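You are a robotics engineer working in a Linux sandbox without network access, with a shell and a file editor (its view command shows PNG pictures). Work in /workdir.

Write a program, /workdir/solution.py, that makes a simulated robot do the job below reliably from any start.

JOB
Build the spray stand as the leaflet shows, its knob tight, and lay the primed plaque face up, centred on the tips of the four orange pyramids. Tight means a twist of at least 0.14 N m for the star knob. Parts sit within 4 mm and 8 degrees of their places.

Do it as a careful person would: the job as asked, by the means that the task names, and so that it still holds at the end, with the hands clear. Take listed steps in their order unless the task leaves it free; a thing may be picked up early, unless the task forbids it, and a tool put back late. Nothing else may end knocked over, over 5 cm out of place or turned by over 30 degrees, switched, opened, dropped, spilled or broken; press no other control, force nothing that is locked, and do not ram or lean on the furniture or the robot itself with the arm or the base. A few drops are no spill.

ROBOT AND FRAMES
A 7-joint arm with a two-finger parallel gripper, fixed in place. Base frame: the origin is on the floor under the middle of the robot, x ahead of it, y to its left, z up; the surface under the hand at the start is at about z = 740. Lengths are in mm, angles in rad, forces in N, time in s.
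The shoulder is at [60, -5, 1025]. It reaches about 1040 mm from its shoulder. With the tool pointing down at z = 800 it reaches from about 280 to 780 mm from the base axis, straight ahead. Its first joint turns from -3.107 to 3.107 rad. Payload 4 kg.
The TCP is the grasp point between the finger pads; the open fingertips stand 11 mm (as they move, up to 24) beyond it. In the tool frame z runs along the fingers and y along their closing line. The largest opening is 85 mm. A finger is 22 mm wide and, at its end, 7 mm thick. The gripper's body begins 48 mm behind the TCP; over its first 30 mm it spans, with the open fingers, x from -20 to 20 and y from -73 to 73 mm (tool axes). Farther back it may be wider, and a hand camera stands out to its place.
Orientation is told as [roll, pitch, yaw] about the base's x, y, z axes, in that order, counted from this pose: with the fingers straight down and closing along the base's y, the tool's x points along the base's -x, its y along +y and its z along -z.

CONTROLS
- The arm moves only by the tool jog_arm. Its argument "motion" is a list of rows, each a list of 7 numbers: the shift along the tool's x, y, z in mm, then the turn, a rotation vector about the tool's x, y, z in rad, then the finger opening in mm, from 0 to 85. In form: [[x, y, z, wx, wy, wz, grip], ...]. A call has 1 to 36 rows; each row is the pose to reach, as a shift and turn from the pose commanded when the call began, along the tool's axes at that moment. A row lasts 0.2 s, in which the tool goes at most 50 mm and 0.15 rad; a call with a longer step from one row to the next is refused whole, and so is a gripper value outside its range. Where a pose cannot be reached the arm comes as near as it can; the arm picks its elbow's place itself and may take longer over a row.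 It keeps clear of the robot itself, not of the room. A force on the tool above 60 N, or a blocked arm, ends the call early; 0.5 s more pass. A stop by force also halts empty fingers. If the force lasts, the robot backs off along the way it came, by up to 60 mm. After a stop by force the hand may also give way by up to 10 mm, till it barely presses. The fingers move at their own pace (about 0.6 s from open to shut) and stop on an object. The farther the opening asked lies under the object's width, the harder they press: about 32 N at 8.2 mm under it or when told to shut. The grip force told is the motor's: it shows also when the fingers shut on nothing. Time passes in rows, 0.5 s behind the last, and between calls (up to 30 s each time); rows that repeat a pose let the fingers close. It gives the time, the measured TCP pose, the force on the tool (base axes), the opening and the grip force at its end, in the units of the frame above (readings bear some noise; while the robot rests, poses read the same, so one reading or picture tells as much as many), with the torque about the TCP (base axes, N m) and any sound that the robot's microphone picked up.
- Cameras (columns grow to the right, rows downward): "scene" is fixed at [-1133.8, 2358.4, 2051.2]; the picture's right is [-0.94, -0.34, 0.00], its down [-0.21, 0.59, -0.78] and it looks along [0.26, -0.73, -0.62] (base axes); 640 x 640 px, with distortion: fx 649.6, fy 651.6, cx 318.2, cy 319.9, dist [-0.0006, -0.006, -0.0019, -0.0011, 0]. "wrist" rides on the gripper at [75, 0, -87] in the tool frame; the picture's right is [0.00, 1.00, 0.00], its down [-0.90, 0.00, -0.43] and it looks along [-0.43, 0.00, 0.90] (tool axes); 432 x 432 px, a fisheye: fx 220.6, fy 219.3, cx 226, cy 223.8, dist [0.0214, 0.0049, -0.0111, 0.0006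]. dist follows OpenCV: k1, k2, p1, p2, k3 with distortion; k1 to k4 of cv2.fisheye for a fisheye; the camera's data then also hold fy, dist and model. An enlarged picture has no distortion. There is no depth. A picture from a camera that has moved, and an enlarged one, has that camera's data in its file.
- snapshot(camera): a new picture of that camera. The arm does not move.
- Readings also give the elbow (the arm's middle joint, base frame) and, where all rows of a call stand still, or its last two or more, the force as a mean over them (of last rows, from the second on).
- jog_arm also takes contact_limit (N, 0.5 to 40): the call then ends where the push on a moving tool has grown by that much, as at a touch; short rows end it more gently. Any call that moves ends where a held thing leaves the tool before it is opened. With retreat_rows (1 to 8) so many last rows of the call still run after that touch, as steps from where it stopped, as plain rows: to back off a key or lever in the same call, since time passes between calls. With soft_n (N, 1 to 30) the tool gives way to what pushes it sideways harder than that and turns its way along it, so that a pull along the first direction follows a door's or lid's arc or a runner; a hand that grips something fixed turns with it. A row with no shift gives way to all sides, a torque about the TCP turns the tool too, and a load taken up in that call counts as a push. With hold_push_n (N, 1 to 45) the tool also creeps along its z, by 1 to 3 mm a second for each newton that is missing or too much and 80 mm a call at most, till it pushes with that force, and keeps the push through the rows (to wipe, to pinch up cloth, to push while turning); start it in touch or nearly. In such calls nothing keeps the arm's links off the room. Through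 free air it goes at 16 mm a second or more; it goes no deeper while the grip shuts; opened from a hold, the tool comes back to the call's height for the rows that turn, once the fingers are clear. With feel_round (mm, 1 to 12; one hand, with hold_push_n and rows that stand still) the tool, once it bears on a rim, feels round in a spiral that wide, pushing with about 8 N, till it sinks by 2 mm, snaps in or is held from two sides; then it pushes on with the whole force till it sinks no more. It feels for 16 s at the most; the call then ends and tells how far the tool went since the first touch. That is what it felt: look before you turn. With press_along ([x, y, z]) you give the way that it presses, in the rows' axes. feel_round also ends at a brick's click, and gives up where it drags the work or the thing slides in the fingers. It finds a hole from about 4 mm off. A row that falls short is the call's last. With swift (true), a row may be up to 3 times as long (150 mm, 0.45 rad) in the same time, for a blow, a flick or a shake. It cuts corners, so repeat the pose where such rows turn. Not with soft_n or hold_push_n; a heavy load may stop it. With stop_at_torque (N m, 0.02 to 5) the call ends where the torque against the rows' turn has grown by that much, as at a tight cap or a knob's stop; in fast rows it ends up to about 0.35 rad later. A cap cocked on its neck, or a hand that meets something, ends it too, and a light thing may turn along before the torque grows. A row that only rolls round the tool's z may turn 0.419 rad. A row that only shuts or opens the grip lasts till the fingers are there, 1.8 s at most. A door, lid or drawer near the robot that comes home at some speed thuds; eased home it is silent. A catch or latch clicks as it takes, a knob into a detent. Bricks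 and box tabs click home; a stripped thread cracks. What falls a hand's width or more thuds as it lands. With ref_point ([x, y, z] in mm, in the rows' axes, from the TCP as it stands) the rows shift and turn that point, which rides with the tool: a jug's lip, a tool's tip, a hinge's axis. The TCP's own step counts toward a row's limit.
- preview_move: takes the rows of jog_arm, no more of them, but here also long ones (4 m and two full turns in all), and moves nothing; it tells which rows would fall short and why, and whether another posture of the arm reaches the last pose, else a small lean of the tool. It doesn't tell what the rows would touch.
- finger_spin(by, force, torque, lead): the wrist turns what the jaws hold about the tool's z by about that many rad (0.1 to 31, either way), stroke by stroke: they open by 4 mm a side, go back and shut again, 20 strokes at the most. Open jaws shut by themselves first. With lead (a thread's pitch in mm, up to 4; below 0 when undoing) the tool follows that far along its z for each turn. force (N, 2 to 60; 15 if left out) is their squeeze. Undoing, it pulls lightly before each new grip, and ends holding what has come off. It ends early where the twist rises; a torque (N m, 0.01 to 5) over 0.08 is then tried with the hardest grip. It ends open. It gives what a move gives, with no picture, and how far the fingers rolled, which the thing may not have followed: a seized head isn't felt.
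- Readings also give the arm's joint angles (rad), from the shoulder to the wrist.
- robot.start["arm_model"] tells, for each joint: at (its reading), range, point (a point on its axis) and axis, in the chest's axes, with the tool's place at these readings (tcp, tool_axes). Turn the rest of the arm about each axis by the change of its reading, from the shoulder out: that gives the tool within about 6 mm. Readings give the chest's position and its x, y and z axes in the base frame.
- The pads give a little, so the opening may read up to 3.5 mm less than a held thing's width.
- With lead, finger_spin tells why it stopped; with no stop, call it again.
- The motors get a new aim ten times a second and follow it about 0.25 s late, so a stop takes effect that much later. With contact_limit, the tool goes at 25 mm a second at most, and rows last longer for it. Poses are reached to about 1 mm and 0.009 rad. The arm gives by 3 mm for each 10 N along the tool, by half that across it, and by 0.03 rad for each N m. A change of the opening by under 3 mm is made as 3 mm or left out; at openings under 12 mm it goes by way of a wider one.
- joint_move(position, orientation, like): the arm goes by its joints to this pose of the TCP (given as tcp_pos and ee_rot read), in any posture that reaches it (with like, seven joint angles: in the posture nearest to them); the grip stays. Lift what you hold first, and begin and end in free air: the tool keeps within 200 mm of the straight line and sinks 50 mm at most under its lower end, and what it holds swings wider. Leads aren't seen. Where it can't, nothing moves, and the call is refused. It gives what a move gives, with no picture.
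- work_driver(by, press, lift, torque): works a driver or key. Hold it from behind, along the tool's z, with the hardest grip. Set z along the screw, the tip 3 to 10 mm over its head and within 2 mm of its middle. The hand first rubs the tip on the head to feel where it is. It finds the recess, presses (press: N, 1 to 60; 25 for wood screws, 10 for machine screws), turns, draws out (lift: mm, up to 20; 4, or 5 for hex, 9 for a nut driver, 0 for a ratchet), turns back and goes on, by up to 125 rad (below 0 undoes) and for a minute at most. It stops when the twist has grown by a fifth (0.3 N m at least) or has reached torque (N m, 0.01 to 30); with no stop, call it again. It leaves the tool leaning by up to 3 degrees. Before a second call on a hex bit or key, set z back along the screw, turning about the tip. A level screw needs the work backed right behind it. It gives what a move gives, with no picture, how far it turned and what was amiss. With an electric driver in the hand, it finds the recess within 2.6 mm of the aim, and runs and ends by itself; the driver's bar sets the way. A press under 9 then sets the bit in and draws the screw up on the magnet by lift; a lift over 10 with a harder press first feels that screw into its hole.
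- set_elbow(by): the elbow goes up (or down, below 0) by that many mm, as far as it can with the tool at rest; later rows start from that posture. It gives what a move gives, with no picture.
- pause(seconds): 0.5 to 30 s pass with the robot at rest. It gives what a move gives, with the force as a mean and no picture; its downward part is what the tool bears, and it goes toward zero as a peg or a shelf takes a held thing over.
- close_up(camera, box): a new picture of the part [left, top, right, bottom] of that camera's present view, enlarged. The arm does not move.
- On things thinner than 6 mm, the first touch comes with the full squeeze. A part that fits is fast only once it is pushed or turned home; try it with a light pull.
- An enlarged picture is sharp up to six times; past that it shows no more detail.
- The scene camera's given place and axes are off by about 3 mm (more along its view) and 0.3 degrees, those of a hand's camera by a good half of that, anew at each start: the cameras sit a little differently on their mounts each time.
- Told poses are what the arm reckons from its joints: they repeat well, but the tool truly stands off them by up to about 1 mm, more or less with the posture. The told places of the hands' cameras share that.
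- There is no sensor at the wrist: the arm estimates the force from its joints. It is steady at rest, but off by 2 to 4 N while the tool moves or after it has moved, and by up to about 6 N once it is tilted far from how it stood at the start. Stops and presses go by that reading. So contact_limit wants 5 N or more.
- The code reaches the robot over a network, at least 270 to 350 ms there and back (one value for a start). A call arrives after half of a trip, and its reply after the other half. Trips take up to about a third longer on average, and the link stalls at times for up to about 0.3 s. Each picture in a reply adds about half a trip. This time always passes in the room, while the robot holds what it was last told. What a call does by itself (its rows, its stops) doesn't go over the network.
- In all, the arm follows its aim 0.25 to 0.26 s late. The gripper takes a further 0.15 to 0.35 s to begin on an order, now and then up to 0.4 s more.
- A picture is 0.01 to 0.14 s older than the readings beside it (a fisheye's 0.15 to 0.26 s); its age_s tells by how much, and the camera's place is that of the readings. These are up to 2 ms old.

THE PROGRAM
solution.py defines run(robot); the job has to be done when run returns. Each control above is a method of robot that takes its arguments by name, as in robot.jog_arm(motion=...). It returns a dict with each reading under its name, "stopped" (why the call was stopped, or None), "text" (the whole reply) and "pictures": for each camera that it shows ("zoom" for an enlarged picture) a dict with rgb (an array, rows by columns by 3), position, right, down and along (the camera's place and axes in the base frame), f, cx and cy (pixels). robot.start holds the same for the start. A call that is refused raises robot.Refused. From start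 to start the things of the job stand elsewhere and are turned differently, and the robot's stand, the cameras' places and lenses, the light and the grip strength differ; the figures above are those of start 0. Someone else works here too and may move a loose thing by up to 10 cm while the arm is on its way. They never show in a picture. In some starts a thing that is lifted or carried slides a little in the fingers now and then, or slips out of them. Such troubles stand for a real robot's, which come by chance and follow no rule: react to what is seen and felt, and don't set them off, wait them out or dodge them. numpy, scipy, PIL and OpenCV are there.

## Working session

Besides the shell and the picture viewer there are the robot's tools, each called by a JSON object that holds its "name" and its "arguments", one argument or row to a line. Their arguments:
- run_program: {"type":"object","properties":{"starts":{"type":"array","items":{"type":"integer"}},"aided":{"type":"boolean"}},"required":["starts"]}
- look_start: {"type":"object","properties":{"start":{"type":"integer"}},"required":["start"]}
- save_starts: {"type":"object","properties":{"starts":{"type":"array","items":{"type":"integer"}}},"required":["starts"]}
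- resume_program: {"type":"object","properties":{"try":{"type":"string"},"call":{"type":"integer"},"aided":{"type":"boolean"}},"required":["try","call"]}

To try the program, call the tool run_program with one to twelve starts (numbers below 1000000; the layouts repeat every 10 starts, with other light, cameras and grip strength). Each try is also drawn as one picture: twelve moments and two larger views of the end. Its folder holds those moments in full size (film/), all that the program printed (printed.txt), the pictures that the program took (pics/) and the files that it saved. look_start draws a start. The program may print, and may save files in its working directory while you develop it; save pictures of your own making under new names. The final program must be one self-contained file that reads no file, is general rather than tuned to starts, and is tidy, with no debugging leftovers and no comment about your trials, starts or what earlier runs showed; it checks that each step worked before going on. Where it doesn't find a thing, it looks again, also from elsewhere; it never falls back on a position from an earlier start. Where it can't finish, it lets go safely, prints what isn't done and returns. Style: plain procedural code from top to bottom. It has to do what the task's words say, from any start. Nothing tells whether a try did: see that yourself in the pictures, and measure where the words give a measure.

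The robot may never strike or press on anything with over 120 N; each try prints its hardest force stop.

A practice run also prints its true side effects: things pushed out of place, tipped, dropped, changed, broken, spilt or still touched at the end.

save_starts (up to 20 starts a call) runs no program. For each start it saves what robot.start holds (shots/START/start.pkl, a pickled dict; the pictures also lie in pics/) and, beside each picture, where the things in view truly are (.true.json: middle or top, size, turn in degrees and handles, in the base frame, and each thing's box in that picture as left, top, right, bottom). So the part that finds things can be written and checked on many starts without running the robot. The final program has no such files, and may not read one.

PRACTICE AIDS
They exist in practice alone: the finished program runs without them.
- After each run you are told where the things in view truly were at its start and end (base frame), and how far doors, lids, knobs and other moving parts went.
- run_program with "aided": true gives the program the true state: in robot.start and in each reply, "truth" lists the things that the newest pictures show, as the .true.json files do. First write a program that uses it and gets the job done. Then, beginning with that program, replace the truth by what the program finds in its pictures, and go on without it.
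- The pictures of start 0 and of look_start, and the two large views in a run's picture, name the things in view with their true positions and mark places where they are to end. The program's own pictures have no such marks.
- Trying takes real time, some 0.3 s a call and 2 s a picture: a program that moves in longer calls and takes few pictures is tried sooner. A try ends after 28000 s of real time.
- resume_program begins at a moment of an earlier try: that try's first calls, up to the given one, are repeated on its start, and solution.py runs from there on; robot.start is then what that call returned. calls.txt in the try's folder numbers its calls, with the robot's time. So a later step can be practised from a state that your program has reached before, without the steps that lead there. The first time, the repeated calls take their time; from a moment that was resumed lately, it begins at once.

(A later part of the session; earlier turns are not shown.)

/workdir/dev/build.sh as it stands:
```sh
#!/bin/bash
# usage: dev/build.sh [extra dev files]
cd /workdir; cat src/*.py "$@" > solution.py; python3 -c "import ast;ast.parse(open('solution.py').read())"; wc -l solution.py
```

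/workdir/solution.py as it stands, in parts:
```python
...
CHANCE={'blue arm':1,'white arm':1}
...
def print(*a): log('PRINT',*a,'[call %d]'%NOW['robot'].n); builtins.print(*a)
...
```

```bash
cd /workdir; dev/build.sh; awk 'length>120{print FILENAME": "FNR": "length}' solution.py; python3 -m pyflakes solution.py 2>&1 | head; python3 - <<'E'
import ast,re,collections
src=open('/workdir/solution.py').read(); tree=ast.parse(src)
names=collections.Counter(re.findall(r'[A-Za-z_]\w*',src))
for n in tree.body:
    if isinstance(n,(ast.FunctionDef,ast.ClassDef)) and names[n.name]<2: print('unused',n.name)
    if isinstance(n,ast.Assign):
        for t in ast.walk(n.targets[0]):
            if isinstance(t,ast.Name) and names[t.id]<2: print('unused',t.id)
for f in ast.walk(tree):
    if isinstance(f,ast.FunctionDef):
        st={x.id for x in ast.walk(f) if isinstance(x,ast.Name) and isinstance(x.ctx,ast.Store)}|{a.arg for a in f.args.args}
        ld={x.id for x in ast.walk(f) if isinstance(x,ast.Name) and isinstance(x.ctx,ast.Load)}
        if st-ld-{'_'}: print(f.name,st-ld-{'_'})
E
time python3 dev/t_plan.py 2>&1 | tail -15; ls runs | tail -20
```

```text
1782 solution.py
python3.13: No module named pyflakes
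20 col 1.2 l0 | PARK pyr 1.7 l0[-160,20,0] | PARK pyr 4.6 l0 tilt0 hand17>20[180,-80,0] | blu 1.2 l0 | whi 1.2 l0 | kno 0.0 l0 | pyr 2.7 l0 | pyr 0.7 l0 | pyr 1.3 l0 | pyr 0.7 l0 | pla 1.2 l15 6s
21 col 1.2 l0 | PARK pyr 0.6 l0[180,-80,0] | PARK pyr 0.4 l0[-160,20,0] | blu 1.2 l0 | whi 1.2 l0 | kno 0.3 l0 | pyr 0.9 l0 | pyr 1.4 l0 | pyr 1.3 l0 | pyr 0.7 l0 | pla 1.2 l15 5s
22 col 5.0 l45 tilt0 hand45>45 | PARK pyr 1.4 l0 tilt0 hand10>30[160,-80,0] | blu 1.2 l0 | whi 1.2 l0 | kno 0.0 l0 | pyr 0.7 l0 | pyr 0.7 l0 | pyr 1.1 l0 | pyr 0.7 l0 | pla 1.3 l15 4s
23 col 1.2 l0 | PARK pyr 0.3 l0[180,-80,0] | blu 1.2 l0 | whi 1.2 l0 | PARK kno 2.7 l15 tilt0 hand40>15[380,-240,-15] | kno 0.0 l0 | pyr 1.2 l0 | pyr 1.9 l0 | pyr 1.2 l0 | pyr 0.7 l0 | pla 1.2 l15 4s
24 col 1.2 l0 | PARK pyr 0.3 l0[160,-80,0] | blu 1.2 l0 | whi 1.2 l0 | kno 3.2 l0 tilt0 hand58>0 | pyr 1.7 l0 | pyr 1.4 l0 | pyr 1.3 l0 tilt0 hand1>20 | pyr 0.7 l0 | pla 2.8 l30 4s
25 col 4.1 l40 tilt0 hand50>40 | PARK pyr 0.3 l0[160,-60,0] | blu 1.2 l0 | whi 1.4 l0 | PARK kno 2.6 l15 tilt0 hand23>15[420,-240,-15] | kno 0.0 l0 | pyr 2.5 l0 | pyr 0.9 l0 | pyr 0.8 l0 | pyr 1.3 l0 | pla 1.0 l0 5s
26 col 1.2 l0 | PARK pyr 0.3 l0[180,-80,0] | blu 1.2 l0 | whi 1.2 l0 | kno 3.5 l0 tilt0 hand24>0 | pyr 1.5 l0 | pyr 1.2 l0 | pyr 1.2 l0 | pyr 0.7 l0 | pla 1.2 l15 4s
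27 PARK col 2.0 l90 tilt90 hand0>0[300,-280,2] | col 3.8 l40 tilt0 hand50>40 | PARK pyr 0.3 l0[-160,20,0] | PARK pyr 1.1 l0[160,-80,0] | blu 1.2 l0 | whi 1.2 l0 | kno 1.5 l0 | pyr 4.1 l-15 | pyr 0.7 l0 | pyr 1.1 l0 | pyr 0.7 l0 | pla 1.3 l15 4s
28 col 1.2 l0 | PARK pyr 0.3 l0[180,-240,-15] | blu 1.3 l0 | whi 1.4 l0 | PARK kno 1.1 l15[280,-280,-15] | kno 0.3 l0 | pyr 0.7 l0 | pyr 2.6 l0 | pyr 1.1 l0 | pyr 1.5 l0 | pla 2.8 l30 4s
29 col 1.2 l0 | PARK pyr 0.3 l0[-460,-240,-15] | PARK pyr 0.3 l0[180,-80,0] | blu 1.2 l0 | whi 1.1 l0 | PARK kno 2.6 l15[280,-240,-15] | kno 0.0 l0 | pyr 0.7 l0 | pyr 3.3 l15 | pyr 2.4 l0 tilt0 hand17>20 | pyr 1.1 l0 | pla 2.7 l15 4s
030_start51
030_start52
030_start53
030_start54
030_start55
030_start56
030_start57
030_start58
030_start59
031_start51
032_start51
033_start51
034_start41
035_start41
036_start48
037_start48
038_start48
039_start43
040_start43
041_start43
real	1m16.518s
user	1m19.581s
sys	0m3.201s
```

```bash
cd /workdir; rm -rf /tmp/src_042; cp -r src /tmp/src_042; dev/build.sh dev/trace.py; grep -c "x_drop\|CHANCE" solution.py
```

```text
1870 solution.py
0
```

{"name": "run_program", "arguments": {
  "starts": [60,61,62,63,64,65,66,67,68,69]
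}}

```text
start 60: the program ran to its end; ended at 868 s after 378 calls; force stops 0; side effects: none; picture: runs/042_start60/film.png
truly, at the start (base frame, mm): square column middle [512.0, -385.0, 780.0], turned 33.0 degrees; blue cross arm middle [627.0, 205.0, 765.0], turned 0.0 degrees; white cross arm middle [627.0, 320.0, 771.0], turned 0.0 degrees; orange pyramid middle [552.0, 108.0, 778.0], turned 120.0 degrees; orange pyramid middle [448.0, -72.0, 767.0], turned 117.0 degrees; orange pyramid middle [766.0, -223.0, 778.0], turned -58.0 degrees; orange pyramid middle [690.0, 74.0, 778.0], turned 121.0 degrees; primed plaque middle [672.0, -360.0, 784.0], turned -90.0 degrees; star knob middle [431.0, -427.0, 749.0], turned 26.0 degrees
truly, at the end (base frame, mm): blue cross arm middle [627.0, -50.0, 825.0], turned -45.0 degrees; white cross arm middle [628.0, -50.0, 831.0], turned 45.0 degrees; orange pyramid middle [677.0, 7.0, 853.0], turned 150.0 degrees; orange pyramid middle [575.0, -101.0, 853.0], turned 30.0 degrees; orange pyramid middle [687.0, -112.0, 853.0], turned -90.0 degrees; orange pyramid middle [573.0, 11.0, 853.0], turned 30.0 degrees; primed plaque middle [629.0, -50.0, 886.0], turned -90.0 degrees; star knob middle [627.0, -50.0, 856.0], turned -88.0 degrees; stand foot middle [627.0, -50.0, 807.0], turned -90.0 degrees; spray kit board middle [627.0, -50.0, 757.0], turned -90.0 degrees
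Setback: the blue arm slipped in the fingers.
Setback: the knob slipped in the fingers.
Done: the stand is built, its knob is tight and the plaque lies on the pyramids.

start 61: the program ran to its end; ended at 767 s after 324 calls; force stops 0; side effects: none; picture: runs/042_start61/film.png
truly, at the start (base frame, mm): square column middle [416.0, -354.0, 765.0], turned -171.0 degrees; blue cross arm middle [627.0, 205.0, 765.0], turned 0.0 degrees; white cross arm middle [627.0, 320.0, 771.0], turned 0.0 degrees; orange pyramid middle [552.0, 108.0, 778.0], turned 120.0 degrees; orange pyramid middle [512.0, -47.0, 778.0], turned -174.0 degrees; orange pyramid middle [709.0, -222.0, 778.0], turned 15.0 degrees; orange pyramid middle [747.0, -63.0, 778.0], turned -157.0 degrees; primed plaque middle [672.0, -360.0, 784.0], turned -90.0 degrees; star knob middle [436.0, -277.0, 749.0], turned 95.0 degrees; stand foot middle [627.0, -50.0, 807.0], turned -90.0 degrees; spray kit board middle [627.0, -50.0, 757.0], turned -90.0 degrees
truly, at the end (base frame, mm): blue cross arm middle [627.0, -49.0, 825.0], turned -45.0 degrees; white cross arm middle [626.0, -49.0, 831.0], turned 45.0 degrees; orange pyramid middle [677.0, 8.0, 853.0], turned 149.0 degrees; orange pyramid middle [563.0, 8.0, 853.0], turned 150.0 degrees; orange pyramid middle [686.0, -100.0, 853.0], turned 30.0 degrees; orange pyramid middle [573.0, -101.0, 853.0], turned 30.0 degrees; primed plaque middle [628.0, -49.0, 886.0], turned -90.0 degrees; star knob middle [627.0, -50.0, 856.0], turned 34.0 degrees; stand foot middle [627.0, -50.0, 807.0], turned -90.0 degrees; spray kit board middle [627.0, -50.0, 757.0], turned -90.0 degrees
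Done: the stand is built, its knob is tight and the plaque lies on the pyramids.

start 62: the program ran to its end; ended at 746 s after 317 calls; force stops 0; side effects: none; picture: runs/042_start62/film.png
truly, at the start (base frame, mm): square column middle [472.0, -624.0, 757.0], turned 9.0 degrees; blue cross arm middle [627.0, 105.0, 765.0], turned 0.0 degrees; white cross arm middle [627.0, 220.0, 771.0], turned 0.0 degrees; orange pyramid middle [552.0, 8.0, 778.0], turned 120.0 degrees; orange pyramid middle [408.0, -301.0, 763.0], turned 175.0 degrees; orange pyramid middle [773.0, -232.0, 776.0], turned 127.0 degrees; orange pyramid middle [757.0, -42.0, 778.0], turned -161.0 degrees; primed plaque middle [672.0, -460.0, 784.0], turned -90.0 degrees; star knob middle [424.0, -417.0, 749.0], turned -27.0 degrees; stand foot middle [627.0, -150.0, 807.0], turned -90.0 degrees; spray kit board middle [627.0, -150.0, 757.0], turned -90.0 degrees; brown carton back bottom flap middle [413.0, -65.0, 612.0], turned to 0.0 degrees (shut 90.0, open 0.0); brown carton front bottom flap middle [413.0, 105.0, 602.0], turned to 0.0 degrees (shut 90.0, open 0.0); brown carton left bottom flap middle [417.0, 140.0, 609.0], turned to 0.0 degrees (shut 90.0, open 0.0)
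truly, at the end (base frame, mm): square column middle [627.0, -150.0, 790.0], turned -46.0 degrees; blue cross arm middle [628.0, -150.0, 825.0], turned -45.0 degrees; white cross arm middle [627.0, -151.0, 831.0], turned 45.0 degrees; orange pyramid middle [565.0, -94.0, 853.0], turned 150.0 degrees; orange pyramid middle [687.0, -212.0, 853.0], turned -90.0 degrees; orange pyramid middle [566.0, -206.0, 853.0], turned 150.0 degrees; orange pyramid middle [679.0, -94.0, 853.0], turned 149.0 degrees; primed plaque middle [629.0, -150.0, 886.0], turned -90.0 degrees; star knob middle [627.0, -150.0, 856.0], turned -89.0 degrees; stand foot middle [627.0, -150.0, 807.0], turned -90.0 degrees; spray kit board middle [627.0, -150.0, 757.0], turned -90.0 degrees
truly, parts that move: brown carton back bottom flap turns from 90 (shut) to 0 (open) degrees: 0 at the start, 0 to 0 on the way, 0 at the end; brown carton front bottom flap turns from 90 (shut) to 0 (open) degrees: 0 at the start, 0 to 0 on the way, 0 at the end; brown carton left bottom flap turns from 90 (shut) to 0 (open) degrees: 0 at the start, 0 to 0 on the way, 0 at the end
Done: the stand is built, its knob is tight and the plaque lies on the pyramids.

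start 63: the program ran to its end; ended at 836 s after 369 calls; force stops 0; side effects: none; picture: runs/042_start63/film.png
truly, at the start (base frame, mm): square column middle [490.0, -262.0, 780.0], turned -36.0 degrees; blue cross arm middle [627.0, 205.0, 765.0], turned 0.0 degrees; white cross arm middle [627.0, 320.0, 771.0], turned 0.0 degrees; orange pyramid middle [552.0, 108.0, 778.0], turned 120.0 degrees; orange pyramid middle [497.0, 16.0, 778.0], turned -2.0 degrees; orange pyramid middle [659.0, -198.0, 778.0], turned -103.0 degrees; orange pyramid middle [697.0, 83.0, 778.0], turned -39.0 degrees; primed plaque middle [672.0, -360.0, 784.0], turned -90.0 degrees; star knob middle [452.0, -334.0, 752.0], turned 70.0 degrees; stand foot middle [627.0, -50.0, 807.0], turned -90.0 degrees; spray kit board middle [627.0, -50.0, 757.0], turned -90.0 degrees
truly, at the end (base frame, mm): blue cross arm middle [627.0, -50.0, 825.0], turned -45.0 degrees; white cross arm middle [627.0, -50.0, 831.0], turned 45.0 degrees; orange pyramid middle [564.0, -105.0, 853.0], turned 150.0 degrees; orange pyramid middle [687.0, 11.0, 853.0], turned 30.0 degrees; orange pyramid middle [688.0, -112.0, 853.0], turned -90.0 degrees; orange pyramid middle [574.0, 12.0, 853.0], turned 30.0 degrees; primed plaque middle [629.0, -50.0, 886.0], turned -90.0 degrees; star knob middle [627.0, -50.0, 856.0], turned 153.0 degrees; stand foot middle [627.0, -50.0, 807.0], turned -90.0 degrees; spray kit board middle [627.0, -50.0, 757.0], turned -90.0 degrees
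Setback: the blue arm slipped in the fingers.
Done: the stand is built, its knob is tight and the plaque lies on the pyramids.

start 64: the program ran to its end; ended at 747 s after 311 calls; force stops 0; side effects: none; picture: runs/042_start64/film.png
truly, at the start (base frame, mm): square column middle [505.0, -440.0, 780.0], turned -54.0 degrees; blue cross arm middle [627.0, 55.0, 765.0], turned 0.0 degrees; white cross arm middle [627.0, 170.0, 771.0], turned 0.0 degrees; orange pyramid middle [552.0, -42.0, 778.0], turned 120.0 degrees; orange pyramid middle [457.0, -223.0, 774.0], turned 66.0 degrees; orange pyramid middle [663.0, -330.0, 778.0], turned -108.0 degrees; orange pyramid middle [734.0, -54.0, 778.0], turned -121.0 degrees; primed plaque middle [672.0, -510.0, 784.0], turned -90.0 degrees; star knob middle [457.0, -521.0, 757.0], turned 109.0 degrees; stand foot middle [627.0, -200.0, 807.0], turned -90.0 degrees; spray kit board middle [627.0, -200.0, 757.0], turned -90.0 degrees; brown carton left bottom flap middle [417.0, 90.0, 609.0], turned to 0.0 degrees (shut 90.0, open 0.0); brown carton front bottom flap middle [413.0, 55.0, 602.0], turned to 0.0 degrees (shut 90.0, open 0.0)
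truly, at the end (base frame, mm): square column middle [627.0, -199.0, 790.0], turned -135.0 degrees; blue cross arm middle [628.0, -200.0, 825.0], turned -45.0 degrees; white cross arm middle [628.0, -200.0, 831.0], turned 45.0 degrees; orange pyramid middle [565.0, -142.0, 853.0], turned 149.0 degrees; orange pyramid middle [677.0, -255.0, 853.0], turned 150.0 degrees; orange pyramid middle [566.0, -256.0, 853.0], turned 150.0 degrees; orange pyramid middle [679.0, -142.0, 853.0], turned 150.0 degrees; primed plaque middle [628.0, -199.0, 886.0], turned -90.0 degrees; star knob middle [627.0, -200.0, 856.0], turned 33.0 degrees; stand foot middle [627.0, -200.0, 807.0], turned -90.0 degrees; spray kit board middle [627.0, -200.0, 757.0], turned -90.0 degrees
truly, parts that move: brown carton left bottom flap turns from 90 (shut) to 0 (open) degrees: 0 at the start, 0 to 0 on the way, 0 at the end; brown carton front bottom flap turns from 90 (shut) to 0 (open) degrees: 0 at the start, 0 to 0 on the way, 0 at the end; brown carton back bottom flap turns from 90 (shut) to 0 (open) degrees: 0 at the start, 0 to 0 on the way, 0 at the end
Done: the stand is built, its knob is tight and the plaque lies on the pyramids.

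start 65: the program ran to its end; ended at 822 s after 356 calls; force stops 0; side effects: none; picture: runs/042_start65/film.png
truly, at the start (base frame, mm): square column middle [424.0, -335.0, 757.0], turned 110.0 degrees; blue cross arm middle [627.0, 255.0, 765.0], turned 0.0 degrees; white cross arm middle [627.0, 370.0, 771.0], turned 0.0 degrees; orange pyramid middle [552.0, 158.0, 778.0], turned 120.0 degrees; orange pyramid middle [504.0, 25.0, 778.0], turned -104.0 degrees; orange pyramid middle [752.0, -157.0, 778.0], turned 21.0 degrees; orange pyramid middle [762.0, -27.0, 778.0], turned -91.0 degrees; primed plaque middle [672.0, -310.0, 784.0], turned -90.0 degrees; star knob middle [522.0, -435.0, 753.0], turned -10.0 degrees; stand foot middle [627.0, 0.0, 807.0], turned -90.0 degrees; spray kit board middle [627.0, 0.0, 757.0], turned -90.0 degrees
truly, at the end (base frame, mm): square column middle [627.0, 1.0, 790.0], turned -45.0 degrees; blue cross arm middle [628.0, 0.0, 825.0], turned -45.0 degrees; white cross arm middle [628.0, 0.0, 831.0], turned 45.0 degrees; orange pyramid middle [678.0, 56.0, 853.0], turned 150.0 degrees; orange pyramid middle [574.0, 51.0, 853.0], turned -90.0 degrees; orange pyramid middle [688.0, -51.0, 853.0], turned 30.0 degrees; orange pyramid middle [575.0, -62.0, 853.0], turned -90.0 degrees; primed plaque middle [629.0, 0.0, 886.0], turned -90.0 degrees; star knob middle [627.0, 0.0, 856.0], turned -28.0 degrees; stand foot middle [627.0, 0.0, 807.0], turned -90.0 degrees; spray kit board middle [627.0, 0.0, 757.0], turned -90.0 degrees
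truly, parts that move: brown carton right bottom flap turns from 90 (shut) to 0 (open) degrees: -0 at the start, -0 to -0 on the way, -0 at the end; brown carton back bottom flap turns from 90 (shut) to 0 (open) degrees: 0 at the start, 0 to 0 on the way, 0 at the end; brown carton front bottom flap turns from 90 (shut) to 0 (open) degrees: 0 at the start, 0 to 0 on the way, 0 at the end; brown carton left bottom flap turns from 90 (shut) to 0 (open) degrees: 0 at the start, 0 to 0 on the way, 0 at the end
Done: the stand is built, its knob is tight and the plaque lies on the pyramids.

start 66: the program ran to its end; ended at 787 s after 316 calls; force stops 0; side effects: none; picture: runs/042_start66/film.png
truly, at the start (base frame, mm): square column middle [438.0, -304.0, 765.0], turned -166.0 degrees; blue cross arm middle [627.0, 205.0, 765.0], turned 0.0 degrees; white cross arm middle [627.0, 320.0, 771.0], turned 0.0 degrees; orange pyramid middle [552.0, 108.0, 778.0], turned 120.0 degrees; orange pyramid middle [410.0, -105.0, 763.0], turned 141.0 degrees; orange pyramid middle [771.0, -84.0, 778.0], turned -81.0 degrees; orange pyramid middle [689.0, 70.0, 778.0], turned -75.0 degrees; primed plaque middle [672.0, -360.0, 784.0], turned -90.0 degrees; star knob middle [453.0, -436.0, 753.0], turned 88.0 degrees
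truly, at the end (base frame, mm): square column middle [627.0, -49.0, 790.0], turned 135.0 degrees; blue cross arm middle [627.0, -50.0, 825.0], turned -45.0 degrees; white cross arm middle [627.0, -50.0, 831.0], turned 45.0 degrees; orange pyramid middle [677.0, 7.0, 853.0], turned 150.0 degrees; orange pyramid middle [574.0, -101.0, 853.0], turned 30.0 degrees; orange pyramid middle [686.0, -113.0, 853.0], turned -90.0 degrees; orange pyramid middle [573.0, 2.0, 853.0], turned -90.0 degrees; primed plaque middle [627.0, -50.0, 886.0], turned -90.0 degrees; star knob middle [627.0, -50.0, 856.0], turned -149.0 degrees; stand foot middle [627.0, -50.0, 807.0], turned -90.0 degrees; spray kit board middle [627.0, -50.0, 757.0], turned -90.0 degrees
Done: the stand is built, its knob is tight and the plaque lies on the pyramids.

start 67: the program ran to its end; ended at 829 s after 353 calls; force stops 0; side effects: none; picture: runs/042_start67/film.png
truly, at the start (base frame, mm): square column middle [410.0, -478.0, 757.0], turned -119.0 degrees; blue cross arm middle [627.0, 105.0, 765.0], turned 0.0 degrees; white cross arm middle [627.0, 220.0, 771.0], turned 0.0 degrees; orange pyramid middle [552.0, 8.0, 778.0], turned 120.0 degrees; orange pyramid middle [509.0, -108.0, 778.0], turned 15.0 degrees; orange pyramid middle [743.0, -277.0, 778.0], turned -167.0 degrees; orange pyramid middle [596.0, -269.0, 778.0], turned -148.0 degrees; primed plaque middle [672.0, -460.0, 784.0], turned -90.0 degrees; star knob middle [449.0, -373.0, 749.0], turned -50.0 degrees; stand foot middle [627.0, -150.0, 807.0], turned -90.0 degrees; spray kit board middle [627.0, -150.0, 757.0], turned -90.0 degrees
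truly, at the end (base frame, mm): blue cross arm middle [627.0, -149.0, 825.0], turned -45.0 degrees; white cross arm middle [627.0, -149.0, 831.0], turned 45.0 degrees; orange pyramid middle [677.0, -93.0, 853.0], turned 150.0 degrees; orange pyramid middle [573.0, -87.0, 853.0], turned 30.0 degrees; orange pyramid middle [676.0, -205.0, 853.0], turned 150.0 degrees; orange pyramid middle [565.0, -206.0, 853.0], turned 150.0 degrees; primed plaque middle [627.0, -149.0, 886.0], turned -90.0 degrees; star knob middle [627.0, -150.0, 856.0], turned -88.0 degrees; stand foot middle [627.0, -150.0, 807.0], turned -90.0 degrees; spray kit board middle [627.0, -150.0, 757.0], turned -90.0 degrees
Done: the stand is built, its knob is tight and the plaque lies on the pyramids.

start 68: the program ran to its end; ended at 923 s after 391 calls; force stops 0; side effects: none; picture: runs/042_start68/film.png
truly, at the start (base frame, mm): square column middle [27.0, -643.0, 765.0], turned -111.0 degrees; blue cross arm middle [553.0, -405.0, 765.0], turned -45.0 degrees; white cross arm middle [634.0, -323.0, 771.0], turned -45.0 degrees; orange pyramid middle [431.0, -420.0, 778.0], turned 75.0 degrees; orange pyramid middle [161.0, -596.0, 778.0], turned 89.0 degrees; orange pyramid middle [435.0, -695.0, 778.0], turned -136.0 degrees; orange pyramid middle [507.0, -497.0, 778.0], turned 146.0 degrees; primed plaque middle [185.0, -836.0, 784.0], turned -135.0 degrees; star knob middle [17.0, -724.0, 764.0], turned -159.0 degrees
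truly, at the end (base frame, mm): square column middle [373.0, -584.0, 790.0], turned -90.0 degrees; blue cross arm middle [373.0, -585.0, 825.0], turned -90.0 degrees; white cross arm middle [373.0, -585.0, 831.0], turned 0.0 degrees; orange pyramid middle [369.0, -502.0, 853.0], turned 105.0 degrees; orange pyramid middle [369.0, -660.0, 853.0], turned 105.0 degrees; orange pyramid middle [292.0, -589.0, 853.0], turned -135.0 degrees; orange pyramid middle [449.0, -581.0, 853.0], turned 105.0 degrees; primed plaque middle [374.0, -584.0, 886.0], turned -135.0 degrees; star knob middle [373.0, -585.0, 856.0], turned 6.0 degrees; stand foot middle [373.0, -585.0, 807.0], turned -135.0 degrees; spray kit board middle [373.0, -585.0, 757.0], turned -135.0 degrees
Setback: the pyramid slipped in the fingers.
Done: the stand is built, its knob is tight and the plaque lies on the pyramids.

start 69: the program ran to its end; ended at 900 s after 378 calls; force stops 0; side effects: none; picture: runs/042_start69/film.png
truly, at the start (base frame, mm): square column middle [152.0, -520.0, 765.0], turned -80.0 degrees; blue cross arm middle [624.0, -334.0, 765.0], turned -45.0 degrees; white cross arm middle [705.0, -253.0, 771.0], turned -45.0 degrees; orange pyramid middle [502.0, -349.0, 778.0], turned 75.0 degrees; orange pyramid middle [341.0, -353.0, 767.0], turned 77.0 degrees; orange pyramid middle [458.0, -673.0, 778.0], turned -135.0 degrees; orange pyramid middle [572.0, -459.0, 778.0], turned 24.0 degrees; primed plaque middle [256.0, -765.0, 784.0], turned -135.0 degrees; star knob middle [149.0, -715.0, 764.0], turned -7.0 degrees; stand foot middle [443.0, -514.0, 807.0], turned -135.0 degrees; spray kit board middle [443.0, -514.0, 757.0], turned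 -135.0 degrees
truly, at the end (base frame, mm): blue cross arm middle [444.0, -514.0, 825.0], turned -90.0 degrees; white cross arm middle [443.0, -515.0, 831.0], turned 0.0 degrees; orange pyramid middle [519.0, -511.0, 853.0], turned 106.0 degrees; orange pyramid middle [369.0, -514.0, 853.0], turned -15.0 degrees; orange pyramid middle [449.0, -593.0, 853.0], turned -15.0 degrees; orange pyramid middle [450.0, -433.0, 853.0], turned -15.0 degrees; primed plaque middle [445.0, -514.0, 886.0], turned -135.0 degrees; star knob middle [443.0, -514.0, 856.0], turned 107.0 degrees; stand foot middle [443.0, -514.0, 807.0], turned -135.0 degrees; spray kit board middle [443.0, -514.0, 757.0], turned -135.0 degrees
Setback: the pyramid slipped in the fingers.
Setback: the pyramid slipped in the fingers.
Done: the stand is built, its knob is tight and the plaque lies on the pyramids.
```

```bash
cd /workdir; for s in 60 61 62 63 64 65 66 67 68 69; do echo "== $s"; grep "END foot\|END plaque\|SLIP\|PRINT Set" runs/042_start$s/log.txt | cut -c1-130; grep "plan plaque\|hold_plaque\|near_plaque" runs/042_start$s/log.txt | cut -c1-170; done; ls runs/042_start60 | grep -v "^v[0-9]" | head -30
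```

```text
== 60
  233 SLIP at [634.4, 158.4, 846.2] gap 0.0 stopped in row 6: the held thing left the tool; the commanded pose is now the measured
  236 PRINT Setback: the blue arm slipped in the fingers. [call 119]
  383 SLIP at [526.3, -320.9, 800.5] gap 0.0 stopped in row 10: the held thing left the tool; the commanded pose is now the measur
  385 PRINT Setback: the knob slipped in the fingers. [call 205]
  867 END foot [626.6 -49.8 755.4 | yaw -90.0 tilt 0.0]
  867 END plaque [628.4 -49.6 876.9 | yaw -90.0 tilt 0.0]
  821 plan plaque [671.8 -359.4 775.0 | yaw -90.1 tilt 0.0] cost 1.17 lean 15 w 33 48 48 goal [626.7 -49.9 876.8 | yaw -90.0 tilt 0.0] 0.1s
  828 v057_near_plaque share 0.87 [671.7 -359.6 775.0 | yaw -89.9 tilt 0.0] d [-0.1 -0.2 -0. ] rot [-0.   0.   0.2] n 2 
  844 v058_hold_plaque share 0.85 [626.8 -49.3 901.8 | yaw -90.0 tilt 1.5] d [ 0.2 -0.1 -0.7] rot [-0.2  1.3 -0. ] n 2 gap 32.8
== 61
  766 END foot [626.5 -49.7 754.6 | yaw -90.0 tilt 0.0]
  766 END plaque [626.9 -49.5 876.3 | yaw -89.9 tilt 0.0]
  721 plan plaque [671.3 -359.7 773.8 | yaw -90.0 tilt 0.0] cost 1.17 lean 15 w 33 48 48 goal [626.2 -49.6 876.4 | yaw -90.0 tilt 0.0] 0.1s
  729 v051_near_plaque share 0.85 [671.1 -359.8 773.8 | yaw -89.8 tilt 0.0] d [-0.2 -0.1 -0. ] rot [-0.   0.   0.1] n 2 
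  744 v052_hold_plaque share 0.87 [627.3 -49.4 902.7 | yaw -89.9 tilt 0.6] d [ 0.9  0.  -0.1] rot [0.1 0.7 0.1] n 2 gap 32.7
== 62
  745 END foot [627.1 -149.2 755.1 | yaw -89.8 tilt 0.0]
  745 END plaque [628.8 -149.5 876.5 | yaw -89.6 tilt 0.0]
  701 plan plaque [672.2 -458.8 774.4 | yaw -89.8 tilt 0.0] cost 1.31 lean 15 w 33 48 48 goal [627.3 -149.4 876.6 | yaw -89.8 tilt 0.0] 0.1s
  709 v050_near_plaque share 0.83 [672.5 -458.9 774.4 | yaw -89.8 tilt 0.0] d [ 0.3 -0.1 -0. ] rot [-0.   0.   0.1] n 2 
  724 v051_hold_plaque share 0.88 [627.0 -149.5 901.4 | yaw -89.7 tilt 0.8] d [-0.3 -0.2 -0.6] rot [-0.2  1.1  0.1] n 2 gap 32.8
== 63
  215 SLIP at [639.0, 126.1, 855.9] gap 0.0 stopped in row 8: the held thing left the tool; the commanded pose is now the measured
  218 PRINT Setback: the blue arm slipped in the fingers. [call 114]
  835 END foot [627.1 -49.6 755.0 | yaw -89.9 tilt 0.0]
  835 END plaque [628.5 -49.7 876.4 | yaw -89.8 tilt 0.0]
  791 plan plaque [672.0 -359.8 774.5 | yaw -89.9 tilt 0.0] cost 1.17 lean 15 w 33 48 48 goal [627.3 -49.6 876.7 | yaw -89.9 tilt 0.0] 0.1s
  798 v058_near_plaque share 0.84 [672.2 -359.5 774.5 | yaw -89.8 tilt 0.0] d [ 0.1  0.2 -0. ] rot [-0.   0.   0.1] n 2 
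  814 v059_hold_plaque share 0.88 [627.4 -49.9 901.2 | yaw -89.8 tilt 1.4] d [ 0.1 -0.1 -0.7] rot [-0.2  1.3 -0.1] n 2 gap 32.8
== 64
  746 END foot [627.7 -200.7 755.2 | yaw -90.2 tilt 0.0]
  746 END plaque [628.8 -200.0 876.5 | yaw -89.7 tilt 0.0]
  698 plan plaque [672.2 -510.5 774.7 | yaw -90.0 tilt 0.0] cost 2.85 lean 30 w 33 48 48 goal [628.0 -200.2 876.7 | yaw -90.2 tilt 0.0] 0.1s
  706 v048_near_plaque share 0.82 [672.4 -510.5 774.7 | yaw -89.8 tilt 0.0] d [ 0.1 -0.  -0. ] rot [-0.   0.   0.2] n 2 
  721 v049_hold_plaque share 0.83 [626.6 -200.2 901.6 | yaw -90.1 tilt 1.5] d [-1.2 -0.1 -0.9] rot [-0.   1.4 -0.2] n 2 gap 32.8
== 65
  822 END foot [628.2 0.9 755.2 | yaw -89.9 tilt 0.4]
  822 END plaque [629.9 0.8 877.1 | yaw -89.7 tilt 0.0]
  777 plan plaque [673.2 -309.4 775.2 | yaw -89.8 tilt 0.0] cost 1.03 lean 0 w 33 48 48 goal [628.4 0.7 877.3 | yaw -89.9 tilt 0.0] 0.1s
  784 v055_near_plaque share 0.81 [672.9 -310.0 775.2 | yaw -89.7 tilt 0.0] d [-0.3 -0.6 -0. ] rot [-0.  -0.   0.1] n 2 
  800 v056_hold_plaque share 0.88 [627.7 1.4 901.0 | yaw -89.6 tilt 0.3] d [-1.3  0.1 -1.3] rot [-0.4  0.2  0.1] n 3 gap 32.8
== 66
  787 END foot [626.8 -49.3 756.0 | yaw -89.8 tilt 0.0]
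  787 END plaque [627.0 -50.2 876.9 | yaw -89.8 tilt 0.0]
  742 plan plaque [672.1 -359.2 774.9 | yaw -89.8 tilt 0.0] cost 1.17 lean 15 w 33 48 48 goal [626.6 -49.6 877.3 | yaw -89.8 tilt 0.0] 0.1s
  750 v049_near_plaque share 0.84 [671.8 -359.4 774.9 | yaw -89.6 tilt 0.0] d [-0.2 -0.1 -0. ] rot [-0.   0.   0.2] n 2 
  765 v050_hold_plaque share 0.86 [626.9 -49.3 902.9 | yaw -89.8 tilt 0.9] d [ 0.  -0.2 -0.5] rot [-0.   0.9  0. ] n 2 gap 32.8
== 67
  828 END foot [626.1 -149.1 755.3 | yaw -90.3 tilt 0.0]
  828 END plaque [626.1 -148.4 876.7 | yaw -90.0 tilt 0.0]
  783 plan plaque [671.1 -458.7 774.4 | yaw -90.1 tilt 0.0] cost 1.29 lean 15 w 33 48 48 goal [625.8 -148.9 876.7 | yaw -90.3 tilt 0.0] 0.1s
  791 v056_near_plaque share 0.85 [671.3 -459.3 774.4 | yaw -90.0 tilt 0.0] d [ 0.1 -0.6 -0. ] rot [-0.   0.   0.1] n 2 
  806 v057_hold_plaque share 0.88 [625.6 -148.8 902.4 | yaw -90.1 tilt 1.1] d [-0.4 -0.  -0.4] rot [-0.1  1.1 -0.3] n 2 gap 32.7
== 68
  266 SLIP at [370.8, -489.5, 827.4] gap 0.0 stopped in row 11: the held thing left the tool; the commanded pose is now the measur
  269 PRINT Setback: the pyramid slipped in the fingers. [call 134]
  923 END foot [373.8 -584.8 755.3 | yaw -135.0 tilt 0.0]
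  923 END plaque [374.8 -583.8 876.9 | yaw -135.0 tilt 0.0]
  875 plan plaque [185.8 -835.9 774.8 | yaw -134.9 tilt 0.0] cost 2.80 lean 30 w 33 48 48 goal [373.8 -584.8 876.7 | yaw -135.0 tilt 0.0] 0.1s
  884 v060_near_plaque share 0.82 [185.2 -836.1 774.8 | yaw -134.8 tilt 0.0] d [-0.6 -0.2 -0. ] rot [-0.   0.   0.1] n 2 
  899 v061_hold_plaque share 0.84 [373.0 -583.8 901.3 | yaw -135.3 tilt 1.4] d [-0.9  1.  -0.8] rot [ 1.1  0.9 -0.2] n 2 gap 32.8
== 69
  179 SLIP at [159.2, -613.2, 822.9] gap 4.9 stopped in row 20: the held thing left the tool; the commanded pose is now the measur
  185 PRINT Setback: the pyramid slipped in the fingers. [call 93]
  187 SLIP at [80.9, -569.6, 804.4] gap 0.0 stopped in row 7: the held thing left the tool; the commanded pose is now the measured
  193 PRINT Setback: the pyramid slipped in the fingers. [call 97]
  899 END foot [444.2 -513.8 754.9 | yaw -134.8 tilt 0.0]
  899 END plaque [445.6 -513.7 877.2 | yaw -134.7 tilt 0.0]
  854 plan plaque [257.0 -764.9 774.7 | yaw -134.7 tilt 0.0] cost 2.71 lean 15 w 33 48 48 goal [444.1 -514.1 877.0 | yaw -134.8 tilt 0.0] 0.1s
  861 v058_near_plaque share 0.86 [256.3 -765.2 774.7 | yaw -134.7 tilt 0.0] d [-0.7 -0.3 -0. ] rot [-0.  0. -0.] n 2 
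  877 v059_hold_plaque share 0.86 [444.2 -514.1 903.0 | yaw -134.6 tilt 0.7] d [-0.2  0.1 -0.4] rot [0.4 0.6 0.1] n 2 gap 32.8
calls.txt
film
film.png
log.txt
pics
printed.txt
solution.py
state_lay_plaque_352.pkl
state_screw_on_knob_196.pkl
state_screw_on_knob_232.pkl
state_set_pyramids_269.pkl
state_slip_over_post_110.pkl
state_slip_over_post_142.pkl
state_slip_over_post_169.pkl
state_slip_over_post_65.pkl
```

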